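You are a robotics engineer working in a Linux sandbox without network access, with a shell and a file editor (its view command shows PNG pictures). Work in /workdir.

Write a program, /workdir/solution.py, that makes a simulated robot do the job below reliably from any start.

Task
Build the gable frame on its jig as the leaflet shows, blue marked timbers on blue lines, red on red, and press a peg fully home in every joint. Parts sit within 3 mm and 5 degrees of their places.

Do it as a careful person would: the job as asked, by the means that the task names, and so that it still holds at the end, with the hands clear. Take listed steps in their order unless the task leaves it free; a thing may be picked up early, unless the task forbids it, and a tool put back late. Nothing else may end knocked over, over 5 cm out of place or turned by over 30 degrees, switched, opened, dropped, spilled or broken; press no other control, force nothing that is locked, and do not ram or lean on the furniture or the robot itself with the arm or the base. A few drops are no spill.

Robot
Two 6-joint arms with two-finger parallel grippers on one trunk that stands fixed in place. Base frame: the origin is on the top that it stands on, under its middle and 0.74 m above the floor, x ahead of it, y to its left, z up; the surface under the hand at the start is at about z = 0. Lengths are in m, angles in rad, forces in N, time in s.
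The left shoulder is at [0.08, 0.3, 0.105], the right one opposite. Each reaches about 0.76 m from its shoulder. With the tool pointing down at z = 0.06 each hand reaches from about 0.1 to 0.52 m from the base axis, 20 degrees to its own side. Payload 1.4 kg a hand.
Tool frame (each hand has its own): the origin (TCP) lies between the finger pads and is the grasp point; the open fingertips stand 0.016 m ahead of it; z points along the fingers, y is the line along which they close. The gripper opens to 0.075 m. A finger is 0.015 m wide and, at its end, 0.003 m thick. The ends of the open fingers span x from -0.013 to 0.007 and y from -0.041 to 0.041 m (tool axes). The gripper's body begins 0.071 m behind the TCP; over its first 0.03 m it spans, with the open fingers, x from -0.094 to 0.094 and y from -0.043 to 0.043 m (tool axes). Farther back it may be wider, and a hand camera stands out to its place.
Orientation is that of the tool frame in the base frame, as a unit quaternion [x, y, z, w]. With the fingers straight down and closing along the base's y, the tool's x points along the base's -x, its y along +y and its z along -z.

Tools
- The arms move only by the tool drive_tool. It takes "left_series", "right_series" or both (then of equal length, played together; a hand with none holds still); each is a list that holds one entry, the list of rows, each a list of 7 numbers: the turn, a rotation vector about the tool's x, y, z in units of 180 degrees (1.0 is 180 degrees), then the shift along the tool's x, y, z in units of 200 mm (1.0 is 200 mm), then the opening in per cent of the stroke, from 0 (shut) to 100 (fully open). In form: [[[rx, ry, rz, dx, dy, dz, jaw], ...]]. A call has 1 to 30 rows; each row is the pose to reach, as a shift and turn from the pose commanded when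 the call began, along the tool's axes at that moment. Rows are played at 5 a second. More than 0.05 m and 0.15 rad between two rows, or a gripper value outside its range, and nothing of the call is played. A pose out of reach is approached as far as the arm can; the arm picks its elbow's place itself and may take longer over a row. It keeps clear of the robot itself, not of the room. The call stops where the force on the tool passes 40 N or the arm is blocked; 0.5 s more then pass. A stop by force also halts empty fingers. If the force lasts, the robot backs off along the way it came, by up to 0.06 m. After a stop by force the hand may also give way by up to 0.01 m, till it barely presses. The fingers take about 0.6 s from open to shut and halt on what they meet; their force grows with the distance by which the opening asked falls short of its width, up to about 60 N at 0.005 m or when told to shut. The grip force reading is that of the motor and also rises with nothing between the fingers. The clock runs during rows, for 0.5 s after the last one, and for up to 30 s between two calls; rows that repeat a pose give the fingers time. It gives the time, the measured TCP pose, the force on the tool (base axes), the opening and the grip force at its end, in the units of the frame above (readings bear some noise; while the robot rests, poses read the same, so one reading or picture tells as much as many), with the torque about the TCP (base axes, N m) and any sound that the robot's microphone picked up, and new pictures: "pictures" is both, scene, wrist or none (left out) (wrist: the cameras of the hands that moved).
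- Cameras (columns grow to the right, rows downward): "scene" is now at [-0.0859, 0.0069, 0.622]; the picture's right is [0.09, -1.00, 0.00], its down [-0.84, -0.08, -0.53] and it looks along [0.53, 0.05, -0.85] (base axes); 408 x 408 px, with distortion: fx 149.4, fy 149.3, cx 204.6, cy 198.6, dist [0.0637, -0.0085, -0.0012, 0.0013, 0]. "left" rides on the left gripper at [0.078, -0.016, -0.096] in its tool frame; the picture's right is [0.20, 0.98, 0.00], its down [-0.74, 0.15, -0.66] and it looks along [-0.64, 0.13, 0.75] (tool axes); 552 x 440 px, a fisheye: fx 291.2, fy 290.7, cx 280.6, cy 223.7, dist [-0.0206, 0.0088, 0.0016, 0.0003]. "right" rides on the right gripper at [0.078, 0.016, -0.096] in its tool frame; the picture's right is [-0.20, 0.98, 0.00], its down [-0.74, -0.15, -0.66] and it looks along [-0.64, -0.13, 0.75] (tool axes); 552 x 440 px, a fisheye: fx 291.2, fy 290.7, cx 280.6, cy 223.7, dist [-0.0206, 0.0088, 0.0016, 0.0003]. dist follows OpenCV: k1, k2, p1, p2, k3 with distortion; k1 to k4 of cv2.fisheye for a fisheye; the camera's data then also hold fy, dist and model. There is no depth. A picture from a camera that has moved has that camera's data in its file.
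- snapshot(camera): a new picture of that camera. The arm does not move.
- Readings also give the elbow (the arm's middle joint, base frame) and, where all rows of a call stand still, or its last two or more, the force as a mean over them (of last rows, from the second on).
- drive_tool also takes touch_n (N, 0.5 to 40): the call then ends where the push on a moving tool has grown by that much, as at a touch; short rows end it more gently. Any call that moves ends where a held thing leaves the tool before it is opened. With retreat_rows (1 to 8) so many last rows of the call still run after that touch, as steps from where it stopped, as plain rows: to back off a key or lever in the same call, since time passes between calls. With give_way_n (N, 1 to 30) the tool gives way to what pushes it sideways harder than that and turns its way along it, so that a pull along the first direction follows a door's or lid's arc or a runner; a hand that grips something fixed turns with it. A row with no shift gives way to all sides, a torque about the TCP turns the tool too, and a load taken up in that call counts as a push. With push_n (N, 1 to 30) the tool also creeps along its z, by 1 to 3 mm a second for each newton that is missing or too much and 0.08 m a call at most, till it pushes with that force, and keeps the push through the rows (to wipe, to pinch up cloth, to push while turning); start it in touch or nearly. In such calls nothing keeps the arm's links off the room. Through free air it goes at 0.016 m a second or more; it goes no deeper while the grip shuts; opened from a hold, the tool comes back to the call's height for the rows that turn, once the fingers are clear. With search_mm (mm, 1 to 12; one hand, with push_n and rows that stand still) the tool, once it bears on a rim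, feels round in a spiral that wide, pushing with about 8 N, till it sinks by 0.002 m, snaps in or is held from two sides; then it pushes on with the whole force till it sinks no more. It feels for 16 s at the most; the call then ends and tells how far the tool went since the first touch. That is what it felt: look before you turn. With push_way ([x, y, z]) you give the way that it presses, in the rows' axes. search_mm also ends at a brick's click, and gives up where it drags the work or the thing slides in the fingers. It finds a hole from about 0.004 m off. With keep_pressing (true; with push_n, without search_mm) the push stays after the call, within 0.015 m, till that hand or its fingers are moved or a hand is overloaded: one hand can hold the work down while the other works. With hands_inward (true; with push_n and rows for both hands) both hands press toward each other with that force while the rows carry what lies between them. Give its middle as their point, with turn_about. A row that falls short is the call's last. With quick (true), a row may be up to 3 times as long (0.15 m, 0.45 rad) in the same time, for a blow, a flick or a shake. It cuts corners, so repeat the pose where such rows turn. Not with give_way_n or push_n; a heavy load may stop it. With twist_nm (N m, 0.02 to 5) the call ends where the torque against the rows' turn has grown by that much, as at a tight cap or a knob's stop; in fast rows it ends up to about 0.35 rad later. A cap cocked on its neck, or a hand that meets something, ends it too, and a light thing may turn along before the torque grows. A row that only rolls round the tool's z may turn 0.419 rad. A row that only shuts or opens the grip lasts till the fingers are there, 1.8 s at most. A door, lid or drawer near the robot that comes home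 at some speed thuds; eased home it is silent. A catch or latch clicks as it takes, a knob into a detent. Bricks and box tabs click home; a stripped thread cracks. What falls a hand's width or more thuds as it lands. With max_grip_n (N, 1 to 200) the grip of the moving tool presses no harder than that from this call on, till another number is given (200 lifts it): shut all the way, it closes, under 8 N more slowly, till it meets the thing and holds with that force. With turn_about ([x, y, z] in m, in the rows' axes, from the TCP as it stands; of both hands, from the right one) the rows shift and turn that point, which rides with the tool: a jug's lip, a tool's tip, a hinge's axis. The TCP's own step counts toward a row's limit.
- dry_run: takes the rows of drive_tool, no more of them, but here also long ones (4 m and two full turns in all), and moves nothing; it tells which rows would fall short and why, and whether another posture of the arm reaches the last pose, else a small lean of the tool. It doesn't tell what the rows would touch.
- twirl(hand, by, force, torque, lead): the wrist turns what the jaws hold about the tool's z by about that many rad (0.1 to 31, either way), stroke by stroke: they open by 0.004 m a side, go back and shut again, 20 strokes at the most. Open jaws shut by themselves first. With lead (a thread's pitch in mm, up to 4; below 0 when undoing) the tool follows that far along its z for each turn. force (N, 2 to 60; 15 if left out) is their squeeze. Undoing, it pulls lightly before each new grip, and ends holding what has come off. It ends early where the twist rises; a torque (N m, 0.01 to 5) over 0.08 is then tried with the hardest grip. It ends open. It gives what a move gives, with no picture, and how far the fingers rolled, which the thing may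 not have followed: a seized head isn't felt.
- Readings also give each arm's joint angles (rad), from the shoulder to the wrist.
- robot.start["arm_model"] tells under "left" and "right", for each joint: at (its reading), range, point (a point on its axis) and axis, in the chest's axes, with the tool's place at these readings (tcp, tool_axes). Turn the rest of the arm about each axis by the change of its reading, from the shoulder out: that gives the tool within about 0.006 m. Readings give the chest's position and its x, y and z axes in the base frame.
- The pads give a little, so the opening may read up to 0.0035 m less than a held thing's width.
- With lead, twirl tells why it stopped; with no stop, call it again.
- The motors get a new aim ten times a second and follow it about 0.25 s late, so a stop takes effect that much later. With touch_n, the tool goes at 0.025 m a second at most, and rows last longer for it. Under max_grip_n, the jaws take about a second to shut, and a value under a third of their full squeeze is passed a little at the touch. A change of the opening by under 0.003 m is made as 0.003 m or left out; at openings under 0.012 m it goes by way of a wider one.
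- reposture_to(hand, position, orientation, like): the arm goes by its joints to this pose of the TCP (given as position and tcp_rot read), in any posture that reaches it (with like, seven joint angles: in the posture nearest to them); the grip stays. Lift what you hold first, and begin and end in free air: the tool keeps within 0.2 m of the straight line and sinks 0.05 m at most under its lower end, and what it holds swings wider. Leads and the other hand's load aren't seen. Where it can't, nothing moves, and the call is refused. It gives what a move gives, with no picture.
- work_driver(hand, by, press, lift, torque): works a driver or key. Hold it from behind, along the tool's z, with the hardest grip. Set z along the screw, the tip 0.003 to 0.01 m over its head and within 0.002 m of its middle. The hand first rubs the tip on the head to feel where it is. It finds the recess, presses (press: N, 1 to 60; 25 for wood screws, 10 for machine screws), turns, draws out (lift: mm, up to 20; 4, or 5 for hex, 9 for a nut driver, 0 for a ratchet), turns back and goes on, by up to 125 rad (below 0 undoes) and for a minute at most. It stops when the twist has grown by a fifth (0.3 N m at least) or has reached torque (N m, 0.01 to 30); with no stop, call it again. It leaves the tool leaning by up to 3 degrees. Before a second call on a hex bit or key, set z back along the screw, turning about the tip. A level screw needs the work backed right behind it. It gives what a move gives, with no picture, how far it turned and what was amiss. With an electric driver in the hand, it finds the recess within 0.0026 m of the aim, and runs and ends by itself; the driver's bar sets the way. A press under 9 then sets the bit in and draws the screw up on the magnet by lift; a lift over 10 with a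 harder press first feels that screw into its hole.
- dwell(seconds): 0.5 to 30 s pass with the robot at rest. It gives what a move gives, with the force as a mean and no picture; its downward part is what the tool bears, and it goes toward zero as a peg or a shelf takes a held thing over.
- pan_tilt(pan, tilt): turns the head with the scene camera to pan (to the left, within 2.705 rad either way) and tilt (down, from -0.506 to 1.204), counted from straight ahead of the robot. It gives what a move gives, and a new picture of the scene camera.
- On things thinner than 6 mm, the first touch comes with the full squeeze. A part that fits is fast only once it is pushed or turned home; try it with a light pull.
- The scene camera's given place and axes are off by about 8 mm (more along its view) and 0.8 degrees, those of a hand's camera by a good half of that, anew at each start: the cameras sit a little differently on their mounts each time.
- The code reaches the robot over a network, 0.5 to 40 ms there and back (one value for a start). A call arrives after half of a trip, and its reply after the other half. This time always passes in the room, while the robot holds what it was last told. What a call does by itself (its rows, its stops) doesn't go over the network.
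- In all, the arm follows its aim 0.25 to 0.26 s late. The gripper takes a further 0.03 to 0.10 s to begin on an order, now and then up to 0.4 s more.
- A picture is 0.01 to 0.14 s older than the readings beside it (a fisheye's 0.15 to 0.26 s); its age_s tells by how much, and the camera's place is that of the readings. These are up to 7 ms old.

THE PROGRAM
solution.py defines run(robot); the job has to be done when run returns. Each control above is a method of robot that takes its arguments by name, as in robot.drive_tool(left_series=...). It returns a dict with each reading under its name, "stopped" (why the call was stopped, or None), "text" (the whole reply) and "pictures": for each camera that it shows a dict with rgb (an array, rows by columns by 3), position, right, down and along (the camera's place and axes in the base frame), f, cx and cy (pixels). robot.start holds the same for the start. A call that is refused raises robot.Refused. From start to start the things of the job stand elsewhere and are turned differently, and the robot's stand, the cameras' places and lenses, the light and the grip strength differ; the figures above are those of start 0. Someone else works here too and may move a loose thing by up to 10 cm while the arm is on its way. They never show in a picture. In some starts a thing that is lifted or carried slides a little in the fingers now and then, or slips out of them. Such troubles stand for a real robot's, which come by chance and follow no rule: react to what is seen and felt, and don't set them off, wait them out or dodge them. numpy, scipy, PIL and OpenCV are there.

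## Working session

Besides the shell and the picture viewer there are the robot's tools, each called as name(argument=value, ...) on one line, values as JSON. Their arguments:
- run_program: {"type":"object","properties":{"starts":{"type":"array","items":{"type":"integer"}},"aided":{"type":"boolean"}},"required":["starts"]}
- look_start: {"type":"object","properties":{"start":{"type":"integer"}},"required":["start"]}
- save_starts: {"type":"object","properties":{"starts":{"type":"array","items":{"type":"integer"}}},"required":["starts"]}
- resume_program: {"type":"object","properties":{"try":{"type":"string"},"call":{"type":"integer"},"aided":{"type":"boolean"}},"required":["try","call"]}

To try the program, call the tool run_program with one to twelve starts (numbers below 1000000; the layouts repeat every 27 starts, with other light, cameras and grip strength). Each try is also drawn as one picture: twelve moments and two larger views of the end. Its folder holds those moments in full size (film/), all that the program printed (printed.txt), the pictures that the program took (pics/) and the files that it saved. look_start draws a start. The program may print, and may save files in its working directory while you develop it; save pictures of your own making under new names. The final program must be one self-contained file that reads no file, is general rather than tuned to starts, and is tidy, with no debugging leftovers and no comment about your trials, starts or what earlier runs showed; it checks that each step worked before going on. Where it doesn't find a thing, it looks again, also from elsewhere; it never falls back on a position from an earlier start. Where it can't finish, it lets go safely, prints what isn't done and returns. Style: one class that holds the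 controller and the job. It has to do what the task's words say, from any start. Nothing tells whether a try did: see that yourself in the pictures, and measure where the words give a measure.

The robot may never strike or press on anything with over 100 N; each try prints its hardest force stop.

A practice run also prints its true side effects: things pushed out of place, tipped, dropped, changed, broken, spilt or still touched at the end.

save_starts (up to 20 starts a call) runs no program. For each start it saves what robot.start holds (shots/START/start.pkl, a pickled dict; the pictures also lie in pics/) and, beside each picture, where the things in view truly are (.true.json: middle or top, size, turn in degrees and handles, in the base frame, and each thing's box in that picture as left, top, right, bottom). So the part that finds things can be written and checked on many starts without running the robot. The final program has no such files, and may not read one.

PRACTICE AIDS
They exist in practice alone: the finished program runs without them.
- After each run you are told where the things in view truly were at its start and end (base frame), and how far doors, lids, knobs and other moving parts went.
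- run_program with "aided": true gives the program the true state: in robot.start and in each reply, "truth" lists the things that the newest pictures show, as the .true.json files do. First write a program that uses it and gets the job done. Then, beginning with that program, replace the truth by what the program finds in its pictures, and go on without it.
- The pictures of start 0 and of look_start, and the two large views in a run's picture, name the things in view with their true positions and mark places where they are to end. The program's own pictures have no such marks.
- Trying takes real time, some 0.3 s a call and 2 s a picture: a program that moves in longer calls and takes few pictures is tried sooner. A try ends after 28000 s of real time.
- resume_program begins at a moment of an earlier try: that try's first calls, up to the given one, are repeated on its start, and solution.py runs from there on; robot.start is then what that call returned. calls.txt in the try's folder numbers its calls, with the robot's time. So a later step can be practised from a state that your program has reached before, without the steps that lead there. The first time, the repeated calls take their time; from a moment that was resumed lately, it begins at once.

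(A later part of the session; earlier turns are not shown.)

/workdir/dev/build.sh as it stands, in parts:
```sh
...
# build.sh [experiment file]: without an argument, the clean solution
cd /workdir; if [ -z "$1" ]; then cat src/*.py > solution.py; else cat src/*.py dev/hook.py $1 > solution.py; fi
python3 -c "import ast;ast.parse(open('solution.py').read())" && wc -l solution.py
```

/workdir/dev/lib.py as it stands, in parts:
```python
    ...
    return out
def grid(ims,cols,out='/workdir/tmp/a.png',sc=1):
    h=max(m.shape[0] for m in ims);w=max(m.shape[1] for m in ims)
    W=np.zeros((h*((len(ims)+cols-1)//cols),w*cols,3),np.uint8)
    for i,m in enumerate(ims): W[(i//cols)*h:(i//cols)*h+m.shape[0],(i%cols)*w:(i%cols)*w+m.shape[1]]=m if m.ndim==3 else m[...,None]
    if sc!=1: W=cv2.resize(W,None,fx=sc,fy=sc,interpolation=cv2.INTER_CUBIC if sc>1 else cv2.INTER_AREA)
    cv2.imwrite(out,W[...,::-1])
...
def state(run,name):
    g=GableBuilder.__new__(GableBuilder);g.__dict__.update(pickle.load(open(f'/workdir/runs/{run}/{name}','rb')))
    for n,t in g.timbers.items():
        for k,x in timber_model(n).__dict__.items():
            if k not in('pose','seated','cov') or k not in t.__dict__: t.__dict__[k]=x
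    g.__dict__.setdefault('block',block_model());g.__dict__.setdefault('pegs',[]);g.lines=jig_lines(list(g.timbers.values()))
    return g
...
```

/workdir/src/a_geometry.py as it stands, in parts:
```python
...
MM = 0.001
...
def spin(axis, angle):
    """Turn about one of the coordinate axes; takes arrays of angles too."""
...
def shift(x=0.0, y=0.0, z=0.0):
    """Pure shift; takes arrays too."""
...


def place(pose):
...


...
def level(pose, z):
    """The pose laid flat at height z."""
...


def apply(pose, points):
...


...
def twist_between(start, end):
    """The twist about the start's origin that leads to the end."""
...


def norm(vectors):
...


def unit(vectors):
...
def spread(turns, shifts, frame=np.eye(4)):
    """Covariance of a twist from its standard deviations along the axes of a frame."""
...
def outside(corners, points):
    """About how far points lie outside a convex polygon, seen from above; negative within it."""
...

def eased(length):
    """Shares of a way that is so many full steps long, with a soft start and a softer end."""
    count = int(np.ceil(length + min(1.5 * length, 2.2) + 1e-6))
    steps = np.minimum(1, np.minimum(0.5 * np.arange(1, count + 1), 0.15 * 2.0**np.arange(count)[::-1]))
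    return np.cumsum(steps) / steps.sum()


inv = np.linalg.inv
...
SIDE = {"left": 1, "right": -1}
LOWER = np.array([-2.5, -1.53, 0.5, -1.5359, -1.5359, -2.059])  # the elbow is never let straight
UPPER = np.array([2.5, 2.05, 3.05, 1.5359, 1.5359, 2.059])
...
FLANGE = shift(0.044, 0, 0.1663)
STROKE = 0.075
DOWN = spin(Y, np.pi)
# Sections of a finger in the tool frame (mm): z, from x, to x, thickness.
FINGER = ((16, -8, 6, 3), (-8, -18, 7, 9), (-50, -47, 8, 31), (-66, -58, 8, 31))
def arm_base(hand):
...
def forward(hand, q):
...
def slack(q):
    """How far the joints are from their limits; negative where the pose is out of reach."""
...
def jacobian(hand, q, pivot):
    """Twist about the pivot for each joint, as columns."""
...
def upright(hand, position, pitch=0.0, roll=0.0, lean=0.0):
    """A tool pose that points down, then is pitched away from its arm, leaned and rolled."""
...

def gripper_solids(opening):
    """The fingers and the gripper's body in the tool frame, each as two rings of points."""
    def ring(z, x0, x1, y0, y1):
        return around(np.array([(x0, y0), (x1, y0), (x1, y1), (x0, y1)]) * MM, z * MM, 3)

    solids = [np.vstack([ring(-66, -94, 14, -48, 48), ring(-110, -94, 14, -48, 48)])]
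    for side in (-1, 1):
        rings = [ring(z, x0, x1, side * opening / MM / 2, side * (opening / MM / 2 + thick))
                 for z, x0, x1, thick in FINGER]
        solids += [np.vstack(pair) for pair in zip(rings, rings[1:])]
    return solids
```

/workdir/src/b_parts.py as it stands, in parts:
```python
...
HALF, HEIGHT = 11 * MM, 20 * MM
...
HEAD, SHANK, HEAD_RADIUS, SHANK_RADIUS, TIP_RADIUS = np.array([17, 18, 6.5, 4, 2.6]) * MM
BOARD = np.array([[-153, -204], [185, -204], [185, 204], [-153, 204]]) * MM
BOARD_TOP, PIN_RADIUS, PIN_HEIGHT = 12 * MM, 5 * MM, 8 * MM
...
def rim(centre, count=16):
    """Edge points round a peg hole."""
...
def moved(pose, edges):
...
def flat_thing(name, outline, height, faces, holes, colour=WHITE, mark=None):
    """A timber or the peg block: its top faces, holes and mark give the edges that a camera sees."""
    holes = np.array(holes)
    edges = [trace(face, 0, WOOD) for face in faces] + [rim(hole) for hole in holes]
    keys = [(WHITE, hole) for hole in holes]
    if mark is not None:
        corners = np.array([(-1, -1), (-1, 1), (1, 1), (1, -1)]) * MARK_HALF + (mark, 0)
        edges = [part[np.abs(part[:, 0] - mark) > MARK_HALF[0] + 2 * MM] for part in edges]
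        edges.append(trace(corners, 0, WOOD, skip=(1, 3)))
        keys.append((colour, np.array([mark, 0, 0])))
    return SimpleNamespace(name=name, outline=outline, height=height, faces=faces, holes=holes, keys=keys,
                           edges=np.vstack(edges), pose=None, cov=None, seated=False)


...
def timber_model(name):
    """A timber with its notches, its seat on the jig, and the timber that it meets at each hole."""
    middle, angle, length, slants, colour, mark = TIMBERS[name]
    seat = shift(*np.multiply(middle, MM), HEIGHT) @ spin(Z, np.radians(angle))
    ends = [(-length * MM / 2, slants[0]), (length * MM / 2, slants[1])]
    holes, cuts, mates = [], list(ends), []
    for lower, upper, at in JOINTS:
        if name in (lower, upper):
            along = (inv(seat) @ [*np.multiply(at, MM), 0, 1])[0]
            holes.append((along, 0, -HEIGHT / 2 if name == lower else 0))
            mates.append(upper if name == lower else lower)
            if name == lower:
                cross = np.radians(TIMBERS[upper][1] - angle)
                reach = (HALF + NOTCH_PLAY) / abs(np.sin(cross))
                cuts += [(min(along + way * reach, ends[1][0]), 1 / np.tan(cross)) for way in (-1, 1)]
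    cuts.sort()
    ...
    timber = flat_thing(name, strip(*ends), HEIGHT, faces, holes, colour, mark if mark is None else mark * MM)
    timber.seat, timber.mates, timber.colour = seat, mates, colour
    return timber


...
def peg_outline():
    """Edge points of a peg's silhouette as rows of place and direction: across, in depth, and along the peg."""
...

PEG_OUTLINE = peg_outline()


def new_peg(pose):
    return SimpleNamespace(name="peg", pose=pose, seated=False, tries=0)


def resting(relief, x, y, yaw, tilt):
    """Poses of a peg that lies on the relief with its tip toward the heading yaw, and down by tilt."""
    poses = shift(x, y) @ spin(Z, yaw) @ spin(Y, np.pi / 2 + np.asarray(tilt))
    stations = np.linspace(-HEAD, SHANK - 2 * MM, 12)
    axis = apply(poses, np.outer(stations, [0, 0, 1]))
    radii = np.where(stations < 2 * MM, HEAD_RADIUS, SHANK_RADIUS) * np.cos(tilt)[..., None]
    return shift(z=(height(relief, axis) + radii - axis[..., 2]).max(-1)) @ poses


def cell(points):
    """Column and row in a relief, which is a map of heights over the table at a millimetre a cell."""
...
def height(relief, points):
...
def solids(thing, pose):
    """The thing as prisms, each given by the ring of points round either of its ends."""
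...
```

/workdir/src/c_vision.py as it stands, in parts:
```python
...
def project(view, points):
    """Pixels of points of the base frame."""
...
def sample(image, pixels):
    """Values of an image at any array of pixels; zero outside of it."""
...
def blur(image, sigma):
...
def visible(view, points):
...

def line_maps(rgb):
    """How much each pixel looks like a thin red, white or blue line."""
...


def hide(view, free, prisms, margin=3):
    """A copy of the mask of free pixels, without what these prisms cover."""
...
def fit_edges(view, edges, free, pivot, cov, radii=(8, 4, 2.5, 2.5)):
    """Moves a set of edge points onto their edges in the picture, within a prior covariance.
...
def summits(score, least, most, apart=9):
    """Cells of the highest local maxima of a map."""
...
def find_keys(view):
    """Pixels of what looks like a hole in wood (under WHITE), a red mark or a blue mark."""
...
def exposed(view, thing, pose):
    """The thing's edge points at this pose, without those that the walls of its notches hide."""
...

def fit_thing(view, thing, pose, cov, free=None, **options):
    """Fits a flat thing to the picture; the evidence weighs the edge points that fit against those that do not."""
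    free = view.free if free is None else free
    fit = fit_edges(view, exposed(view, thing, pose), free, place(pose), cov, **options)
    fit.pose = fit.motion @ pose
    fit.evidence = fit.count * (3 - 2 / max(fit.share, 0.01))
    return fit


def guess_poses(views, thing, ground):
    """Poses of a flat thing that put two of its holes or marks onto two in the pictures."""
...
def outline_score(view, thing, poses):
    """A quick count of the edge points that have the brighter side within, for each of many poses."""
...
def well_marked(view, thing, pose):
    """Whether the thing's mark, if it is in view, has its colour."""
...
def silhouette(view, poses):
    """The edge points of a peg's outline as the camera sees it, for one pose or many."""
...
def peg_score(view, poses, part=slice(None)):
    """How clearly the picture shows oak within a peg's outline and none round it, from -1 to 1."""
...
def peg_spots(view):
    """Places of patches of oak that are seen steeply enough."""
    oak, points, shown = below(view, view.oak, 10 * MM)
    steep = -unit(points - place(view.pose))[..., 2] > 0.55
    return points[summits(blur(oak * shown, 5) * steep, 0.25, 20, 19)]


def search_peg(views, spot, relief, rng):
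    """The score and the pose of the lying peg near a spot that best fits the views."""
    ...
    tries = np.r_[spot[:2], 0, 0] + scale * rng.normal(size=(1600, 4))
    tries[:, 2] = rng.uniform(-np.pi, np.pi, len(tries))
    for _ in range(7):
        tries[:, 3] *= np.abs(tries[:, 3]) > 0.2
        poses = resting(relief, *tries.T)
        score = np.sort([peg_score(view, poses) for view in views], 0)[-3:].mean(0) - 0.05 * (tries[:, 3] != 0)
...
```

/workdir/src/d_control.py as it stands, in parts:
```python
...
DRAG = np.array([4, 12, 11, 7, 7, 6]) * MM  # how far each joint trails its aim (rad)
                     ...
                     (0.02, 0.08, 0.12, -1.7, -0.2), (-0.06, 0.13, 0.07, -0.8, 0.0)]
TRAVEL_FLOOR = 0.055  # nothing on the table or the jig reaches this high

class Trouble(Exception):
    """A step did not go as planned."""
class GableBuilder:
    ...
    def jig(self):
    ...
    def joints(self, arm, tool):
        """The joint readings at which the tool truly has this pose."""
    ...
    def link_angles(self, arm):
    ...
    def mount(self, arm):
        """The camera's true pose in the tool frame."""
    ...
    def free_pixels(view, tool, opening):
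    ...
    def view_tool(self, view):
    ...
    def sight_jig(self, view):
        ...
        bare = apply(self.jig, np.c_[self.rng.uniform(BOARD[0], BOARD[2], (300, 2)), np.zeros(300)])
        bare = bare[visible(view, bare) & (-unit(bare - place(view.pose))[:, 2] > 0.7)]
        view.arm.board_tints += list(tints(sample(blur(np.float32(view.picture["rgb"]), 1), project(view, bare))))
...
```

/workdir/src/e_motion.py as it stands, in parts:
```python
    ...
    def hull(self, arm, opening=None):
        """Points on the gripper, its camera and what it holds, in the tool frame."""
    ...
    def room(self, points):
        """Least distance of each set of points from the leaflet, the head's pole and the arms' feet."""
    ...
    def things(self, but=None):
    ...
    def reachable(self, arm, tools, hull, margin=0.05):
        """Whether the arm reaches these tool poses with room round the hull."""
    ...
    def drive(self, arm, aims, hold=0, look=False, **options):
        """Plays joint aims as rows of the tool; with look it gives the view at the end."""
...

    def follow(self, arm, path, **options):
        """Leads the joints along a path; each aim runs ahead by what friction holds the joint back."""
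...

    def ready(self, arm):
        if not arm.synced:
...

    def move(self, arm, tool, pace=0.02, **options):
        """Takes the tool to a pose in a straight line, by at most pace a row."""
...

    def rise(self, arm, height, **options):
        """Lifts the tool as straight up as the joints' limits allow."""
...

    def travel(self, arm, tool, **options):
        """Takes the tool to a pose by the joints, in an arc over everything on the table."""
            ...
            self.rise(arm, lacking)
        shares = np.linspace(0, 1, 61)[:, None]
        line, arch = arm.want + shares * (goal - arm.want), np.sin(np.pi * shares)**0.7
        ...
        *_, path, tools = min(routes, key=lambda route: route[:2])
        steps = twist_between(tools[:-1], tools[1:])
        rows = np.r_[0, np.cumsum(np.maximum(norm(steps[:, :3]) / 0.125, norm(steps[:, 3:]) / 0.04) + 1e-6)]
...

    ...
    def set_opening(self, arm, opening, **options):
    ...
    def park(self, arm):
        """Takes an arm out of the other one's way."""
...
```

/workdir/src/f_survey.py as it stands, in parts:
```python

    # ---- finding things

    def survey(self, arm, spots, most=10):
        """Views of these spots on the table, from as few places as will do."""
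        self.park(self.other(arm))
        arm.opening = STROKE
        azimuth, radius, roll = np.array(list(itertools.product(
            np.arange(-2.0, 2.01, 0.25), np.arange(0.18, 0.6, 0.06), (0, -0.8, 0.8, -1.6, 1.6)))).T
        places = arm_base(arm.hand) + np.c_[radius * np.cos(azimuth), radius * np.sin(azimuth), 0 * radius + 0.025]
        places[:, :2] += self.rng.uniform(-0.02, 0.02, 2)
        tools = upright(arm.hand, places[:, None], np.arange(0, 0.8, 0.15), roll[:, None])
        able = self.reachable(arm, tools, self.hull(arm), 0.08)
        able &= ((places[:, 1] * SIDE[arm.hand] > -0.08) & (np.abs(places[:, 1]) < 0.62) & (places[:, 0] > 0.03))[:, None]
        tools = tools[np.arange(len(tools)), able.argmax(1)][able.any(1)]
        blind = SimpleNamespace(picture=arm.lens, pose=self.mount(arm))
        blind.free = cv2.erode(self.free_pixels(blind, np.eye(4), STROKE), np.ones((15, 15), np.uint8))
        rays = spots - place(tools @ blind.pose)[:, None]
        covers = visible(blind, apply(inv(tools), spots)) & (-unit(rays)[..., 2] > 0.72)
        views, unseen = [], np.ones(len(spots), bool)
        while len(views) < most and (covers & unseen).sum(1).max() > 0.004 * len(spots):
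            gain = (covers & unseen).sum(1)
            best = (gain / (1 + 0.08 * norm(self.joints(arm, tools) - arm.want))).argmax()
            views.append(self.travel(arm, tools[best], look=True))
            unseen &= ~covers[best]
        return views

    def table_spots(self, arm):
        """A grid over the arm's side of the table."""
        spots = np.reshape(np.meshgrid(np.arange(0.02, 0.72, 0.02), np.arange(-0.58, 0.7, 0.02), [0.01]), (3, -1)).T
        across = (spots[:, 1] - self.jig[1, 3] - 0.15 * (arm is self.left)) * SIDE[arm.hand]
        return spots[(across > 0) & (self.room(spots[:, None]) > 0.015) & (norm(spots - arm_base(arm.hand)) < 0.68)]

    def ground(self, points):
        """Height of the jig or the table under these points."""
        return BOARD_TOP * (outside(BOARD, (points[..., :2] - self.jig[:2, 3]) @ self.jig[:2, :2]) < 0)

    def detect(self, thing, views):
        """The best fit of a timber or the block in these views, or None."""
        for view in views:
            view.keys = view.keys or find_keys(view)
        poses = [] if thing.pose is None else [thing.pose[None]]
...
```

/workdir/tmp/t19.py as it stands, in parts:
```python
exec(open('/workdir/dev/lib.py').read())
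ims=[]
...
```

View /workdir/tmp/a.png

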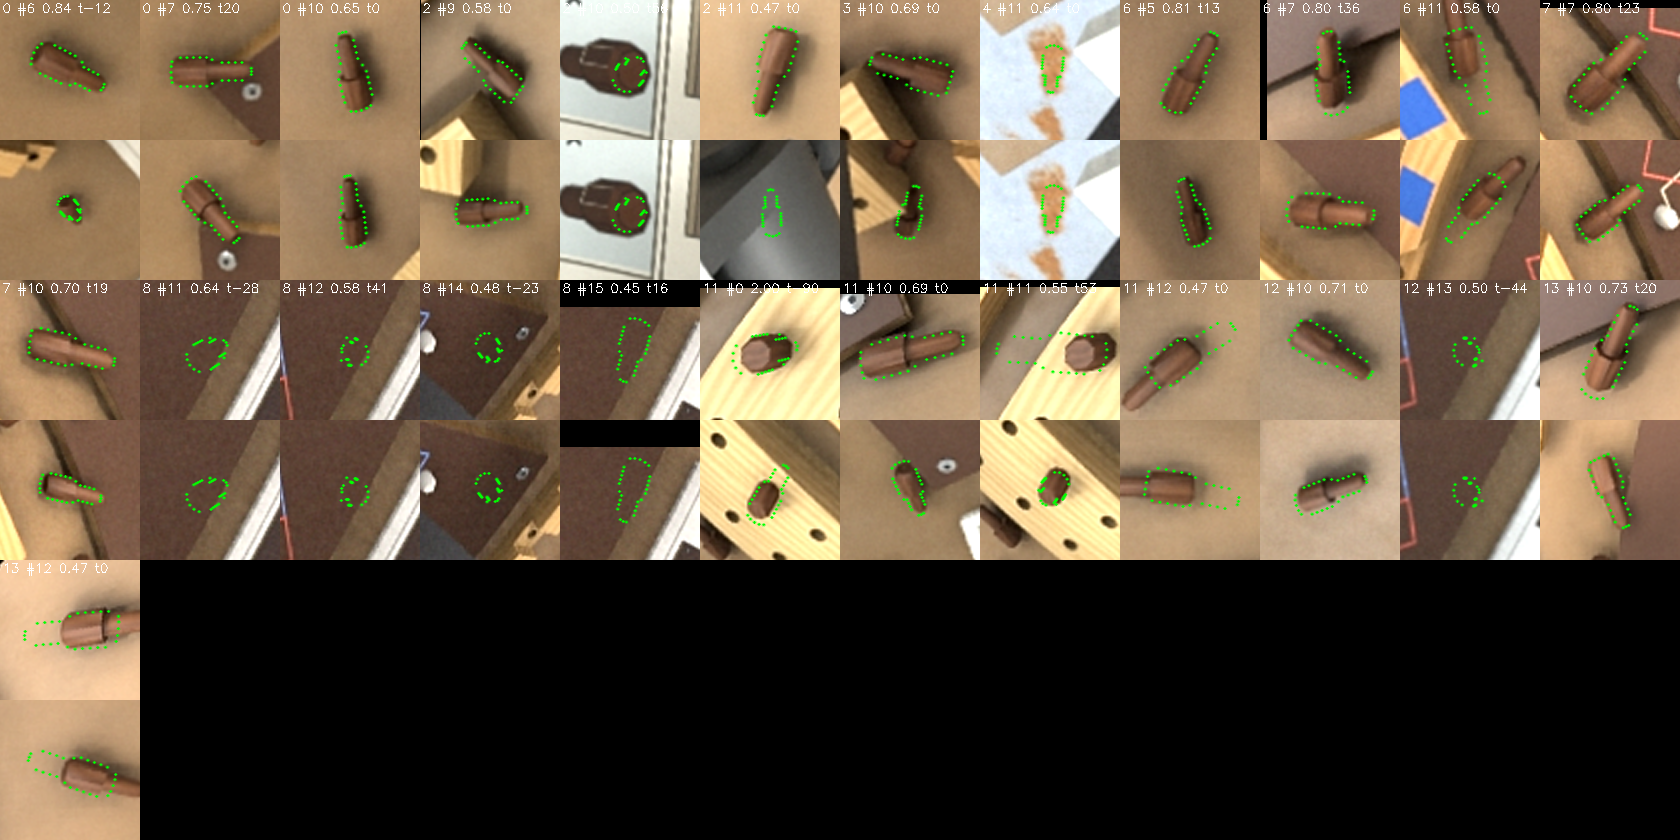

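```bash
cd /workdir
python3 - <<'E'
s=open('src/c_vision.py').read()
s=s.replace('''        tries[:, 3] *= np.abs(tries[:, 3]) > 0.2
''','''        tries[:, 3] = np.clip(tries[:, 3], -0.8, 0.8) * (np.abs(tries[:, 3]) > 0.2) * uneven
''')
s=s.replace('''    tries[:, 2] = rng.uniform(-np.pi, np.pi, len(tries))
''','''    tries[:, 2] = rng.uniform(-np.pi, np.pi, len(tries))
    uneven = np.ptp(height(relief, spot + 6 * rim(0)[:, :3])) > 0
''')
s=s.replace('''def fit_thing(view, thing, pose, cov, free=None, **options):
    """Fits a flat thing to the picture; the evidence weighs the edge points that fit against those that do not."""
    free = view.free if free is None else free
    fit = fit_edges(view, exposed(view, thing, pose), free, place(pose), cov, **options)
''','''def fit_thing(view, thing, pose, cov, pivot=None, **options):
    """Fits a thing to the picture; the evidence weighs the edge points that fit against those that do not."""
    edges = silhouette(view, pose) if thing.name == "peg" else exposed(view, thing, pose)
    fit = fit_edges(view, edges, view.free, place(pose) if pivot is None else pivot, cov, **options)
''')
open('src/c_vision.py','w').write(s)

s=open('src/b_parts.py').read()
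s=s.replace("edges=np.vstack(edges), pose=None, cov=None, seated=False)","edges=np.vstack(edges), pose=None, last_seen=None, seated=False)")
s=s.replace('''def resting(''','''def spine(pose):
    """Points along a peg's axis, from the head to the tip."""
    return apply(pose, np.outer(PEG_STATIONS, [0, 0, 1]))


def resting(''')
s=s.replace("PEG_OUTLINE = peg_outline()\n","PEG_OUTLINE, PEG_STATIONS = peg_outline(), np.linspace(-HEAD, SHANK - 2 * MM, 12)\n")
s=s.replace('''    stations = np.linspace(-HEAD, SHANK - 2 * MM, 12)
    axis = apply(poses, np.outer(stations, [0, 0, 1]))
    radii = np.where(stations < 2 * MM,''','''    axis = spine(poses)
    radii = np.where(PEG_STATIONS < 2 * MM,''')
open('src/b_parts.py','w').write(s)

s=open('src/a_geometry.py').read()
s=s.replace('''def gripper_solids(opening):''','''def finger_points(openings):
    """Close-set points on the fingers at these openings, and a few on the body, in the tool frame."""
    z, x0, x1, thick = (np.interp([16, 12, 8, 3, -2, -8, -15, -23, -34], [s[0] for s in FINGER[::-1]], column) * MM
                        for column in np.transpose(FINGER[::-1]))
    points = [np.stack(np.broadcast_arrays(np.linspace(x0, x1, 6), side * (opening / 2 + out * thick), z), -1)
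              for opening in openings for side in (-1, 1) for out in (0, 1)]
    return np.vstack([np.reshape(points, (-1, 3)), gripper_solids(0)[0]])


def gripper_solids(opening):''')
s=s.replace("STROKE = 0.075\n","STROKE, FINGERTIP = 0.075, 0.016\nSTIFFNESS = np.array([80, 80, 80, 10, 10, 10])  # of the joints' servos (N m per rad)\n")
s=s.replace('''def eased(length):''','''def grid(*axes):
    """All combinations of the values, as one flat array for each axis."""
    return np.reshape(np.meshgrid(*axes, indexing="ij"), (len(axes), -1))


def eased(length):''')
open('src/a_geometry.py','w').write(s)

s=open('src/e_motion.py').read()
old=s[s.index('    def follow('):s.index('    def ready(')]
new='''    def follow(self, arm, path, push=None, **options):
        """Leads the joints along a path; each aim runs ahead by what friction holds the joint back.

        A push is a point of the tool and the force with which it is to bear down by the end of the path."""
        aims = []
        for row, q in enumerate(path, 1):
            arm.way = np.where(np.abs(q - arm.want) > 2e-4, np.sign(q - arm.want), arm.way)
            arm.want = q
            aims.append(q + DRAG * arm.way)
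            if push:
                lever = jacobian(arm.hand, q, apply(forward(arm.hand, q), push[0][None])[0])[5]
                aims[-1] -= lever * push[1] * min(1.5 * row / len(path), 1) / STIFFNESS
        return self.drive(arm, aims, **options)

'''
s=s.replace(old,new)
s=s.replace('''    def rise(self''','''    def steer(self, arm, view, tool, **options):
        """Takes the tool to a pose from where the view shows it; a joint that goes on its way keeps its lag."""
        q = self.link_angles(arm)
        goal = self.joints(arm, tool @ inv(self.view_tool(view)) @ self.tool(arm))
        arm.want = np.where((goal - q) * arm.way < -MM, q, arm.want)
        if slack(goal) < -0.03:
            raise Trouble(f"the {arm.hand} arm does not reach there")
        return self.move(arm, self.tool(arm, goal + arm.want - q), **options)

    def ease(self, arm, **options):
        """Lets the arm rest where it is, without pushing on anything."""
        self.ready(arm)
        start, arm.want, arm.way = arm.aim, arm.q, np.zeros(6)
        return self.drive(arm, np.linspace(start, arm.q, 4)[1:], **options)

    def rise(self''')
old=s[s.index("        shares = np.linspace(0, 1, 61)"):s.index("        steps = twist_between(tools[:-1]")]
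new='''        shares, routes = np.linspace(0, 1, 61)[:, None], []
        for back, fold, late in sorted(itertools.product((0, 0.06, 0.15, 0.3, 0.5), (0, 0.15, 0.4), (0, -1, 1)),
                                       key=lambda way: way[0] + way[1] + 0.2 * abs(way[2])):
            line = arm.want + (shares + late * (shares**2 - shares) * [-1, 0, 0, 0, 1, 1]) * (goal - arm.want)
            path = line + np.sin(np.pi * shares)**0.7 * [0, -back - fold, 1.4 * fold, 0.6 * back, 0, 0]
            path = np.clip(path, np.minimum(LOWER + 0.03, line), np.maximum(UPPER - 0.03, line))
            tools = self.tool(arm, path)
            points = apply(tools, hull)
            gaps = np.c_[points[..., 2].min(1) - TRAVEL_FLOOR, self.room(points) - 0.02]
            routes.append(((np.minimum(gaps[[0, -1]].min(0), 0) - gaps).max(), path, tools))
            if routes[-1][0] < MM:
                break
        shortfall, path, tools = min(routes, key=lambda route: route[0])
        if shortfall > 0.018:
            raise Trouble(f"the {arm.hand} arm finds no free way")
'''
s=s.replace(old,new)
open('src/e_motion.py','w').write(s)

open('src/f_survey.py','w').write('''
    # ---- finding things

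    def table_spots(self, arm):
        """A grid over the arm's side of the table."""
        spots = grid(np.arange(0.0, 0.72, 0.02), np.arange(-0.52, 0.68, 0.02), [0.01]).T
        across = (spots[:, 1] - self.jig[1, 3] - 0.15 * (arm is self.left)) * SIDE[arm.hand]
        return spots[(across > 0) & (self.room(spots[:, None]) > 0.005) & (norm(spots - arm_base(arm.hand)) < 0.68)]

    def survey(self, arm, spots, most=12):
        """Yields views of these spots on the table, from as few places as will do, and new ones each time."""
        self.park(self.other(arm))
        arm.opening = STROKE
        azimuth, radius, roll = grid(np.arange(-2.0, 2.01, 0.25), np.arange(0.18, 0.6, 0.06), (0, -0.8, 0.8, -1.6, 1.6))
        places = arm_base(arm.hand) + np.c_[radius * np.cos(azimuth), radius * np.sin(azimuth), 0 * radius + 0.025]
        places[:, :2] += self.rng.uniform(-0.03, 0.03, 2)
        tools = upright(arm.hand, places[:, None], np.arange(0, 0.8, 0.15), roll[:, None])
        able = self.reachable(arm, tools, self.hull(arm), 0.08)
        able &= ((places[:, 1] * SIDE[arm.hand] > -0.1) & (np.abs(places[:, 1]) < 0.62) & (places[:, 0] > 0.03))[:, None]
        tools = tools[np.arange(len(tools)), able.argmax(1)][able.any(1)]
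        blind = SimpleNamespace(picture=arm.lens, pose=self.mount(arm))
        blind.free = cv2.erode(self.free_pixels(blind, np.eye(4), STROKE), np.ones((15, 15), np.uint8))
        eyes = place(tools @ blind.pose)[:, None]
        covers = visible(blind, apply(inv(tools), spots)) & (steepness(eyes, spots) > 0.72)
        for _ in range(most):
            gain = covers.sum(1)
            if gain.max() <= 0.004 * len(spots):
                return
            best = (gain / (1 + 0.08 * norm(self.joints(arm, tools) - arm.want))).argmax()
            yield self.travel(arm, tools[best], look=True)
            covers = covers & ~covers[best]

    def ground(self, points):
        """Height of the jig or the table under these points."""
        return BOARD_TOP * (outside(BOARD, (points[..., :2] - self.jig[:2, 3]) @ self.jig[:2, :2]) < 0)

    def detect(self, thing, views):
        """Updates the pose of a timber or the block from these views; tells whether they show it."""
        for view in views:
            view.keys = view.keys or find_keys(view)
        poses = [] if thing.pose is None else [thing.pose[None]]
        for ground in (0, BOARD_TOP):
            guesses = guess_poses(views, thing, ground)
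            poses.append(guesses[self.ground(place(guesses)) == ground])
        poses, fits = np.concatenate(poses), []
        scores = np.array([outline_score(view, thing, poses) for view in views])
        for i in np.argsort(-np.sort(scores, 0)[-2:].sum(0))[:10]:
            for j in np.argsort(-scores[:, i])[:2]:
                if scores[j, i] > 0:
                    fit = fit_thing(views[j], thing, poses[i], spread([0.004, 0.004, 0.03], [4 * MM, 4 * MM, MM]), radii=(5, 3, 2.5))
                    if fit.share > 0.78 and fit.count > 0.25 * len(thing.edges) and well_marked(views[j], thing, fit.pose):
                        fits.append(fit)
        if fits:
            thing.pose = max(fits, key=lambda fit: fit.evidence).pose
        return bool(fits)

    @staticmethod
    def best_views(views, spot, most):
        """The views that show a spot most steeply."""
        patch = spot + 3 * rim(0, 4)[:, :3]
        merits = [visible(view, patch).mean() * steepness(place(view.pose), spot) for view in views]
        return [views[i] for i in np.argsort(merits)[::-1][:most] if merits[i] > 0.5]

    def detect_pegs(self, views, near=None):
        """The loose pegs that these views show, the clearest first; all of them, or those near a spot."""
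        found, relief = [], self.relief([*self.timbers.values(), self.block])
        for hole in () if self.block.pose is None else apply(self.block.pose, self.block.holes):
            poses = shift(*(hole + np.outer(np.arange(0, 10, 2), [0, 0, MM])).T) @ DOWN
            scores = [peg_score(view, poses, PEG_OUTLINE[:, 2] <= 0) for view in self.best_views(views, hole, 3)]
            if scores and np.mean(scores, 0).max() > 0.5:
                found.append((1.0, poses[np.mean(scores, 0).argmax()]))
        spots = np.vstack([peg_spots(view) for view in views])
        spots = spots[(self.room(spots[:, None]) > -0.012) & (spots[:, 0] > -0.04) & (np.abs(spots[:, 1] - 0.07) < 0.62)]
        spots = spots if near is None else spots[norm(spots - near) < 0.08]
        for spot in spots[~np.triu(norm(spots[:, None] - spots) < 8 * MM, 1).any(0)]:
            chosen = self.best_views(views, spot, 4)
            if chosen:
                found.append(search_peg(chosen, spot, relief, self.rng))
        pegs = []
        for score, pose in sorted(found, key=lambda item: -item[0]):
            if score > 0.55 and not any(overlap(pose, peg.pose) for peg in pegs + self.seated_pegs()):
                pegs.append(new_peg(pose, score))
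        return pegs

    def seated_pegs(self):
        return [peg for peg in self.pegs if peg.seated]

    def take_stock(self):
        """Looks over both sides of the table for the timbers, the block and the pegs."""
        for arm in (self.right, self.left):
            views = list(self.survey(arm, self.table_spots(arm)))
            for thing in (*self.timbers.values(), self.block):
                if thing.pose is None:
                    self.detect(thing, views)
            self.pegs += [new for new in self.detect_pegs(views) if not any(overlap(new.pose, peg.pose) for peg in self.pegs)]

    def find(self, timber):
        """Looks for a timber round the place where it was last seen, and then everywhere."""
        last = place(self.jig) if timber.last_seen is None else timber.last_seen
        arms = sorted(self.arms, key=lambda arm: norm(arm_base(arm.hand) - last))
        nearby = last * (1, 1, 0) + grid(np.arange(-0.16, 0.17, 0.02), np.arange(-0.16, 0.17, 0.02), [0.01]).T
        for arm, spots, most in [(arms[0], nearby, 5)] + [(arm, self.table_spots(arm), 12) for arm in arms]:
            views = []
            for view in self.survey(arm, spots, most):
                views.append(view)
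                if self.detect(timber, views):
                    return
        raise Trouble(f"the {timber.name} is not to be seen")

    def lose(self, thing, near):
        """Notes that a thing is no longer where it was thought to be."""
        thing.pose, thing.last_seen = None, near
        self.pegs = [peg for peg in self.pegs if peg is not thing]

    def review(self, view):
        """Brings the loose things near the fingers up to date, since someone may have moved them."""
        spot = place(self.view_tool(view)) * (1, 1, 0)
        for thing in (*self.timbers.values(), self.block):
            if not thing.seated and not self.detect(thing, [view]) and thing.pose is not None:
                points = apply(thing.pose, thing.edges[:, :3])
                if (visible(view, points) & (steepness(place(view.pose), points) > 0.6)).mean() > 0.6:
                    self.lose(thing, place(thing.pose))
        for new in self.detect_pegs([view], spot):
            if new.score > 0.7 and not any(overlap(new.pose, peg.pose) for peg in self.pegs):
                self.pegs.append(new)

    # ---- seeing the frame

    def frame_edges(self, view):
        """The edges that each seated timber shows beside the others."""
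        seated = [timber for timber in self.timbers.values() if timber.seated]
        parts = {}
        for timber in seated:
            edges = exposed(view, timber, timber.pose)
            tops = apply(timber.pose, timber.holes[timber.holes[:, 2] == 0])
            beside = [outside(other.outline, apply(inv(other.pose), edges[:, :3])) > 2 * MM
                      for other in seated if other is not timber]
            parts[timber.name] = edges[np.all(beside, 0) | (norm(edges[:, None, :3] - tops) < 5 * MM).any(1)]
        return parts

    def localise(self, view):
        """Corrects a view's pose by the jig's lines and the seated timbers, then their poses by the view."""
        covers = [solid for peg in self.seated_pegs() for solid in solids(peg, peg.pose)[:1]]
        if view.arm.held is not None:
            covers += solids(view.arm.held, self.view_tool(view) @ view.arm.grip)
        free, lines, parts = hide(view, view.free, covers, 5), moved(self.jig, self.lines), self.frame_edges(view)
        bare = hide(view, free, [solids(t, t.pose)[0] for t in self.timbers.values() if t.pose is not None], 2)
        edges = np.vstack([lines[sample(bare, project(view, lines[:, :3])) > 0], *parts.values()])
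        fit = fit_edges(view, edges, free, place(view.pose), 2 * view.cov + spread([0.002] * 3, [0.5 * MM] * 3))
        if fit.count < 25 or fit.share < 0.5:
            raise Trouble("the jig is not where it was")
        view.pose = inv(fit.motion) @ view.pose
        for name, edges in parts.items():
            timber = self.timbers[name]
            fit = fit_edges(view, edges, free, place(timber.pose), spread([1e-4, 1e-4, 0.003], [0.4 * MM, 0.4 * MM, 1e-5]), (3, 2.5))
            if fit.count > 15:
                timber.pose = fit.motion @ timber.pose
        return view
''')
s=open('src/b_parts.py').read()
s=s.replace('''def new_peg(pose):
    return SimpleNamespace(name="peg", pose=pose, seated=False, tries=0)''','''def new_peg(pose, score):
    return SimpleNamespace(name="peg", pose=pose, score=score, seated=False)''')
s=s.replace('''def resting(''','''def overlap(pose, other):
    """Whether two pegs at these poses would take up the same room, seen from above."""
    return norm(spine(pose)[:, None, :2] - spine(other)[:, :2]).min() < 6 * MM


def resting(''')
open('src/b_parts.py','w').write(s)
s=open('src/c_vision.py').read()
s=s.replace('''def line_maps(''','''def steepness(eye, points):
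    """Sine of the angle at which the eye looks down on the points; zero where an arm's foot hides them."""
    rays = points - eye
    sines = -unit(rays)[..., 2]
    for foot in (arm_base(hand)[:2] for hand in SIDE):
        share = np.clip(((foot - eye[..., :2]) * unit(rays[..., :2])).sum(-1) / norm(rays[..., :2]), 0, 1)
        sines = sines * (norm(eye[..., :2] + share[..., None] * rays[..., :2] - foot) > 0.05)
    return sines


def line_maps(''')
s=s.replace('''    steep = -unit(points - place(view.pose))[..., 2] > 0.55
    return points[summits(blur(oak * shown, 5) * steep,''','''    return points[summits(blur(oak * shown, 5) * (steepness(place(view.pose), points) > 0.55),''')
open('src/c_vision.py','w').write(s)
s=open('src/d_control.py').read()
s=s.replace("(-unit(bare - place(view.pose))[:, 2] > 0.7)","(steepness(place(view.pose), bare) > 0.7)")
open('src/d_control.py','w').write(s)

open('src/g_grasp.py','w').write('''
    # ---- choosing grips

    def widened(self, but):
        """The relief of all other things, widened by one millimetre after another."""
        reliefs = [self.relief(self.things(but))]
        for step in range(7):
            reliefs.append(cv2.dilate(reliefs[-1], cv2.getStructuringElement(1 - step % 2, (3, 3))))
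        return reliefs

    def costs(self, arm, tools, openings, reliefs):
        """How awkward each tool pose is, for the joints and for the room round the fingers; endless if it cannot be."""
        free = np.minimum(slack(self.joints(arm, tools)), slack(self.joints(arm, shift(z=APPROACH) @ tools)))
        able, costs = free > 0.03, np.full(free.shape, np.inf)
        points = apply(tools[able], np.vstack([finger_points(openings), place(arm.mount) + (0.02, 0, 0.01)]))
        column, row = np.moveaxis(cell(points), -1, 0)
        margin = sum((relief[row, column] * MM < points[..., 2] + MM).all(-1) for relief in reliefs) - 1.0
        margin = np.minimum(margin, (self.room(points) + 8 * MM) / MM)
        costs[able] = np.where(margin > 0, 16 / np.maximum(margin, 1)**2 + 0.15 / free[able], np.inf)
        return costs

    def free_poses(self, thing, poses, reliefs):
        """Whether the thing would lie level and clear of all else at each of these poses."""
        points = apply(poses, np.vstack(solids(thing, np.eye(4))))
        clear = height(reliefs[-1], points).max(-1) < points[..., 2].min(-1) + MM
        return clear & (height(reliefs[0], points).min(-1) > points[..., 2].min(-1) - MM) & (self.room(points) > 0.015)

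    # ---- gripping and letting go

    def shut(self, arm, thing, grip, width):
        """Closes the fingers on a thing and checks that they hold something of its width."""
        self.set_opening(arm, 0)
        if not width - 5 * MM < arm.width < width + 3 * MM:
            self.let_go(arm, width + 12 * MM)
            self.lose(thing, place(self.tool(arm)))
            raise Trouble(f"the fingers missed the {thing.name}")
        arm.held, arm.grip = thing, grip
        self.lose(thing, place(self.tool(arm)))

    def let_go(self, arm, opening, **options):
        """Opens the fingers and lifts them straight off."""
        self.ease(arm)
        self.set_opening(arm, opening)
        arm.held = None
        return self.move(arm, shift(z=APPROACH) @ self.tool(arm, arm.want), pace=0.01, **options)

    def measure_grip(self, view, doubt):
        """Measures how the held thing sits in the fingers; doubt is how far it may have slid (m)."""
        arm, tool, fits = view.arm, self.view_tool(view), []
        if arm.width < 3 * MM:
            raise Trouble(f"the {arm.held.name} slipped out")
        cov = spread([0.006, 12 * doubt, 0.006], [doubt, 0.7 * MM, doubt], tool)
        starts = shift(*np.insert(grid((0, -7, 7, -14, 14), (0, 5, -5)) * MM, 1, 0, 0)) @ spin(Y, [[0], [-0.12], [0.12]])
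        for start in starts.reshape(-1, 4, 4):
            fits.append(fit_thing(view, arm.held, tool @ start @ arm.grip, cov, place(tool)))
            if fits[0].share > 0.85:
                break
        fit = max(fits, key=lambda fit: fit.evidence)
        if fit.share < 0.6:
            raise Trouble(f"the {arm.held.name} is not to be seen in the fingers")
        arm.grip = inv(tool) @ fit.pose
        return view

    def lay_down(self, arm, pose):
        """Lays the held thing down at a pose."""
        thing = arm.held
        view = self.measure_grip(self.travel(arm, shift(z=APPROACH) @ pose @ inv(arm.grip), look=True), MM)
        self.steer(arm, view, shift(z=-MM) @ pose @ inv(arm.grip), pace=0.008)
        self.let_go(arm, arm.width + 14 * MM)
        thing.pose = pose
        if thing.name == "peg":
            self.pegs.append(thing)
''')

open('src/h_timbers.py','w').write('''
    # ---- timbers

    @staticmethod
    def timber_grips(timber):
        """Tool poses in a timber's frame, by direction and tilt and then by place along it, and what speaks against each."""
        reach = min(timber.length / 2 - 0.015, 0.066)
        turn, tilt, along = grid((0, np.pi), np.arange(-0.6, 0.76, 0.15), np.linspace(-reach, reach, 19))
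        tools = (shift(along, 0, 7 * MM * np.abs(np.sin(tilt)) - 16 * MM) @ spin(Z, turn) @ DOWN @ spin(Y, -tilt)
                 @ shift(MM, 0, -FINGERTIP))
        ahead = apply(inv(tools), timber.holes)[..., 0]
        notched = np.maximum(0.028 - np.abs(timber.holes[:, 0] - along[:, None]).min(1), 0)
        costs = (along / 0.045)**2 + (tilt / 0.5)**2 + (notched / 0.01)**2 + 0.5 * (np.abs(ahead - 0.045).min(1) > 0.03)
        return tools.reshape(20, -1, 4, 4), costs.reshape(20, -1)

    def seat_pose(self, timber):
        """Where a timber belongs: in line with the tie beam, and with its holes over those of the seated timbers."""
        tie = self.timbers["tie beam"]
        pose = tie.pose @ inv(tie.seat) @ timber.seat if tie.seated else self.jig @ timber.seat
        mates = [(hole, self.timbers[name]) for hole, name in zip(timber.holes, timber.mates) if self.timbers[name].seated]
        if mates:
            own = np.array([hole for hole, _ in mates])
            goals = np.array([apply(mate.pose, mate.holes)[mate.mates.index(timber.name)] for _, mate in mates])
            if len(mates) > 1:
                span = (goals[1] - goals[0]) * np.sign(own[1, 0] - own[0, 0])
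                pose = spin(Z, np.arctan2(span[1], span[0]))
            pose = shift(*(goals - apply(pose, own)).mean(0)) @ pose
        return level(pose, BOARD_TOP + HEIGHT)

    def plan_timber(self, timber):
        """The arm and the tool pose to pick a timber with, and where to lay it down if that grip does not suit its seat."""
        reliefs, (tools, costs) = self.widened(timber), self.timber_grips(timber)
        openings, leans = (2 * HALF, TIMBER_OPENING), np.array([0, -0.12, 0.12, -0.25, 0.25])
        leaned = (shift(z=np.abs(leans) * 0.012 - HEIGHT / 2) @ spin(X, leans) @ shift(z=HEIGHT / 2))[:, None, None] @ tools
        picks, seats, plans = {}, {}, []
        for arm in self.arms:
            picks[arm.hand] = (self.costs(arm, timber.pose @ leaned, openings, reliefs) + costs
                               + 50 * leans[:, None, None]**2)
            seats[arm.hand] = self.costs(arm, self.seat_pose(timber) @ tools, openings, reliefs)
            total = picks[arm.hand] + seats[arm.hand]
            plans.append((total.min(), arm, leaned.reshape(-1, 4, 4)[total.argmin()], None))
        if min(plan[0] for plan in plans) > 8:
            x, y, turn = grid(np.arange(-0.24, 0.16, 0.03), np.arange(-0.15, 0.35, 0.035), np.arange(0, 2 * np.pi, np.pi / 8))
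            stops = self.jig @ shift(x, y) @ spin(Z, turn)
            stops = level(stops, self.ground(place(stops)) + HEIGHT)
            stops, rows = stops[self.free_poses(timber, stops, reliefs)], np.arange(len(tools))
            onward = np.full(len(stops), np.inf)
            for arm in self.arms:
                best = (seats[arm.hand] + costs).argmin(1)
                total = self.costs(arm, stops[:, None] @ tools[rows, best], openings, reliefs)
                onward = np.minimum(onward, (total + (seats[arm.hand] + costs)[rows, best]).min(1))
            order = np.argsort(onward)[:150]
            for arm in self.arms:
                lean, best = np.divmod(picks[arm.hand].swapaxes(0, 1).reshape(len(rows), -1).argmin(1), tools.shape[1])
                total = self.costs(arm, stops[order, None] @ tools[rows, best], openings, reliefs)
                total += onward[order, None] + picks[arm.hand][lean, rows, best] + 3
                stop, row = np.unravel_index(total.argmin(), total.shape)
                plans.append((total.min(), arm, leaned[lean[row], row, best[row]], stops[order[stop]]))
        cost, *plan = min(plans, key=lambda plan: plan[0])
        if np.isinf(cost):
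            raise Trouble(f"no grip suits the {timber.name}")
        return plan

    def pick_timber(self, arm, timber, tool):
        """Takes up a timber with the tool at this pose in the timber's frame."""
        self.park(self.other(arm))
        arm.opening, planned = 0.06, timber.pose
        up = unit(np.cross(tool[:3, 1], np.cross([0, 0, 1], tool[:3, 1])))
        view = self.travel(arm, planned @ shift(*up * APPROACH) @ tool, look=True)
        self.review(view)
        arm.opening = TIMBER_OPENING
        for lift in (0.022, 0):
            if timber.pose is not None:
                fit = fit_thing(view, timber, timber.pose, spread([0.004, 0.004, 0.02], [2 * MM, 2 * MM, MM]))
                timber.pose = fit.pose
                if fit.share < 0.7:
                    self.lose(timber, place(planned))
            if timber.pose is None or norm(apply(timber.pose, timber.holes) - apply(planned, timber.holes)).max() > 6 * MM:
                raise Trouble(f"the {timber.name} has moved")
            view = self.steer(arm, view, timber.pose @ shift(*up * lift) @ tool, pace=0.008, look=lift > 0)
        self.shut(arm, timber, spin(X, np.arcsin(inv(tool)[1, 2])) @ inv(tool), 2 * HALF)
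        arm.grip[1, 3] -= apply(arm.grip, np.array([[0, 0, -HEIGHT / 2]]))[0, 1]
        self.measure_grip(self.move(arm, shift(z=APPROACH) @ self.tool(arm, arm.want), pace=0.01, look=True), 3 * MM)

    def seat_error(self, view):
        """How far the held timber's holes are from their seat: the most sideways, and the height of each."""
        timber = view.arm.held
        self.localise(self.measure_grip(view, MM))
        miss = apply(self.view_tool(view) @ view.arm.grip, timber.holes) - apply(self.seat_pose(timber), timber.holes)
        return norm(miss[:, :2]).max(), miss[:, 2]

    def seat_timber(self, arm):
        """Steers the held timber over its seat and presses it in."""
        timber = arm.held

        def over(lift):
            return shift(z=lift) @ self.seat_pose(timber) @ inv(arm.grip)

        view = self.travel(arm, over(APPROACH), look=True)
        off, heights = self.seat_error(view)
        print('  arrive', off * 1e3, heights * 1e3)
        for attempt in range(5):
            for lift, tolerance in ((0.025, 1.2 * MM), (0.013, 0.6 * MM)):
                for _ in range(4):
                    view = self.steer(arm, view, over(lift), pace=0.006, look=True)
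                    off, heights = self.seat_error(view)
                    print('  hover', lift, round(off * 1e3, 2), heights * 1e3, (arm.q - arm.want) * 1e3)
                    if off < tolerance:
                        break
            middle = apply(arm.grip, timber.holes).mean(0)
            view = self.steer(arm, view, over(0), pace=0.003, push=(middle, 3), hold=1, look=True)
            off, heights = self.seat_error(view)
            print('  down', round(off * 1e3, 2), heights * 1e3, (arm.q - arm.want) * 1e3, self.reply[arm.hand + '_contact_force'])
            if heights.max() < 1.5 * MM:
                break
        else:
            raise Trouble(f"the {timber.name} does not go into its seat")
        pose = self.view_tool(view) @ arm.grip
        view = self.let_go(arm, TIMBER_OPENING + 4 * MM, look=True)
        timber.pose, timber.seated = level(pose, BOARD_TOP + HEIGHT), True
        self.localise(view)
        print('  seated', (apply(inv(self.jig) @ timber.pose, timber.holes) - apply(timber.seat, timber.holes))[:, :2].ravel() * 1e3)

    def fit_timber(self, timber):
        """Brings one timber from wherever it lies into its seat."""
        while not timber.seated:
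            if timber.pose is None:
                self.find(timber)
            arm, tool, stop = self.plan_timber(timber)
            print(timber.name, arm.hand, stop is not None, place(tool) * 1e3, tool[:3, 2], self.robot.n)
            self.pick_timber(arm, timber, tool)
            if stop is None:
                self.seat_timber(arm)
            else:
                self.lay_down(arm, stop)
''')
s=open('src/d_control.py').read()
s=s.replace("TRAVEL_FLOOR = 0.055 ","APPROACH, TIMBER_OPENING = 0.05, 0.034  # how high over a thing the straight way down to it begins; how wide the fingers are\nTRAVEL_FLOOR = 0.055 ")
open('src/d_control.py','w').write(s)
s=open('src/b_parts.py').read()
s=s.replace("timber.seat, timber.mates, timber.colour = seat, mates, colour","timber.seat, timber.mates, timber.colour, timber.length = seat, mates, colour, length * MM")
open('src/b_parts.py','w').write(s)
s=open('dev/lib.py').read()
s=s.replace("def grid(","def tile(").replace("('pose','seated','cov')","('pose','seated','last_seen')")
open('dev/lib.py','w').write(s)
s=open('dev/hook.py').read()
s=s.replace("('pose','seated','cov')","('pose','seated','last_seen')")
open('dev/hook.py','w').write(s)
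E
sed -i 's/\bgrid(ims/tile(ims/' tmp/t1[3-9].py tmp/t2*.py
cat > tmp/t23.py <<'E'
exec(open('/workdir/dev/lib.py').read())
for s in map(int,sys.argv[1:]):
    run=f'008_start{s}';t0=time.time()
    g=state(run,'survey.pkl');g.pegs=[p for p in g.pegs if p.score>.55][:11];out=[]
    for t in g.timbers.values():
        for k in range(3):
            try: arm,tool,stop=g.plan_timber(t)
            except Trouble as e: out.append(str(e));break
            out.append(f"{t.name[0]}{t.name.split()[1][:2]} {arm.hand[0]} s{tool[0,3]*1e3:.0f} t{np.degrees(np.arcsin(tool[0,2])):.0f}"+(f" l{np.degrees(tool[1,2]):.0f}" if abs(tool[1,2])>.01 else '')+('' if stop is None else f' STOP{(place(inv(g.jig)@stop)[:2]*1e3).round()}'))
            if stop is None: break
            t.pose=stop
        t.pose=g.seat_pose(t);t.seated=True
    print(s,' | '.join(out),f'{time.time()-t0:.0f}s')
E
python3 tmp/t23.py 0 2 3 4 5 6 7 8 11 12 13
```

```text
0 tbe l s3 t-9 | bpo l s22 t9 | rpo r s22 t9 | no grip suits the blue brace | no grip suits the red brace | bra l s-26 t43 l-5 | rra l s-18 t9 | cbe l s-4 t-17 11s
2 tbe l s3 t-9 | bpo l s22 t9 | rpo r s22 t9 | no grip suits the blue brace | no grip suits the red brace | bra l s-20 t17 l-7 | rra l s-16 t0 | cbe l s3 t-9 8s
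3 tbe l s3 t-9 | bpo l s22 t9 | rpo r s22 t9 | no grip suits the blue brace | no grip suits the red brace | bra l s-23 t26 l-6 | rra l s-16 t0 | cbe l s3 t-9 8s
4 tbe l s3 t-9 | bpo l s22 t9 | rpo r s25 t0 l-7 | no grip suits the blue brace | no grip suits the red brace | bra l s-23 t26 l-6 | rra l s41 t34 | cbe l s6 t-17 12s
5 tbe l s6 t-17 | bpo l s18 t26 | rpo r s22 t9 | no grip suits the blue brace | no grip suits the red brace | bra r s-20 t17 STOP[-240.  165.] | bra l s-18 t9 | rra l s-16 t0 STOP[-210.  165.] | rra r s-20 t17 | cbe l s8 t-26 12s
6 tbe l s3 t-9 | bpo l s22 t9 | rpo r s31 t-17 STOP[-240.  -45.] | rpo l s22 t9 | no grip suits the blue brace | no grip suits the red brace | bra l s-25 t34 l-6 | rra l s41 t34 | cbe l s-8 t0 17s
7 tbe l s3 t-9 | bpo l s20 t17 | rpo r s16 t34 | no grip suits the blue brace | no grip suits the red brace | bra l s-23 t26 l-6 | rra l s-16 t0 STOP[-210.  130.] | rra r s-23 t26 | cbe l s6 t-17 16s
8 tbe l s3 t-9 | bpo l s30 t-17 l-7 | rpo r s20 t17 | no grip suits the blue brace | no grip suits the red brace | bra l s-25 t34 l-6 | rra l s36 t26 | cbe l s14 t0 l7 13s
11 tbe l s6 t-17 | bpo l s22 t9 | rpo r s20 t17 | no grip suits the blue brace | no grip suits the red brace | bra r s-20 t17 STOP[-240.  165.] | bra l s-18 t9 | rra l s-18 t9 STOP[-240.  165.] | rra r s-20 t17 | cbe l s16 t-9 l7 16s
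12 tbe l s3 t-9 | bpo l s22 t9 | rpo r s25 t0 l-7 | no grip suits the blue brace | no grip suits the red brace | bra l s-25 t34 l-6 | rra l s36 t26 | cbe l s3 t-9 11s
13 tbe l s3 t-9 | bpo l s27 t-0 STOP[-60.  95.] | bpo l s22 t9 | rpo r s42 t-34 STOP[-210.   60.] | rpo l s22 t9 | no grip suits the blue brace | no grip suits the red brace | bra l s-25 t34 l-6 | rra l s56 t34 | cbe l s6 t0 l7 19s
```

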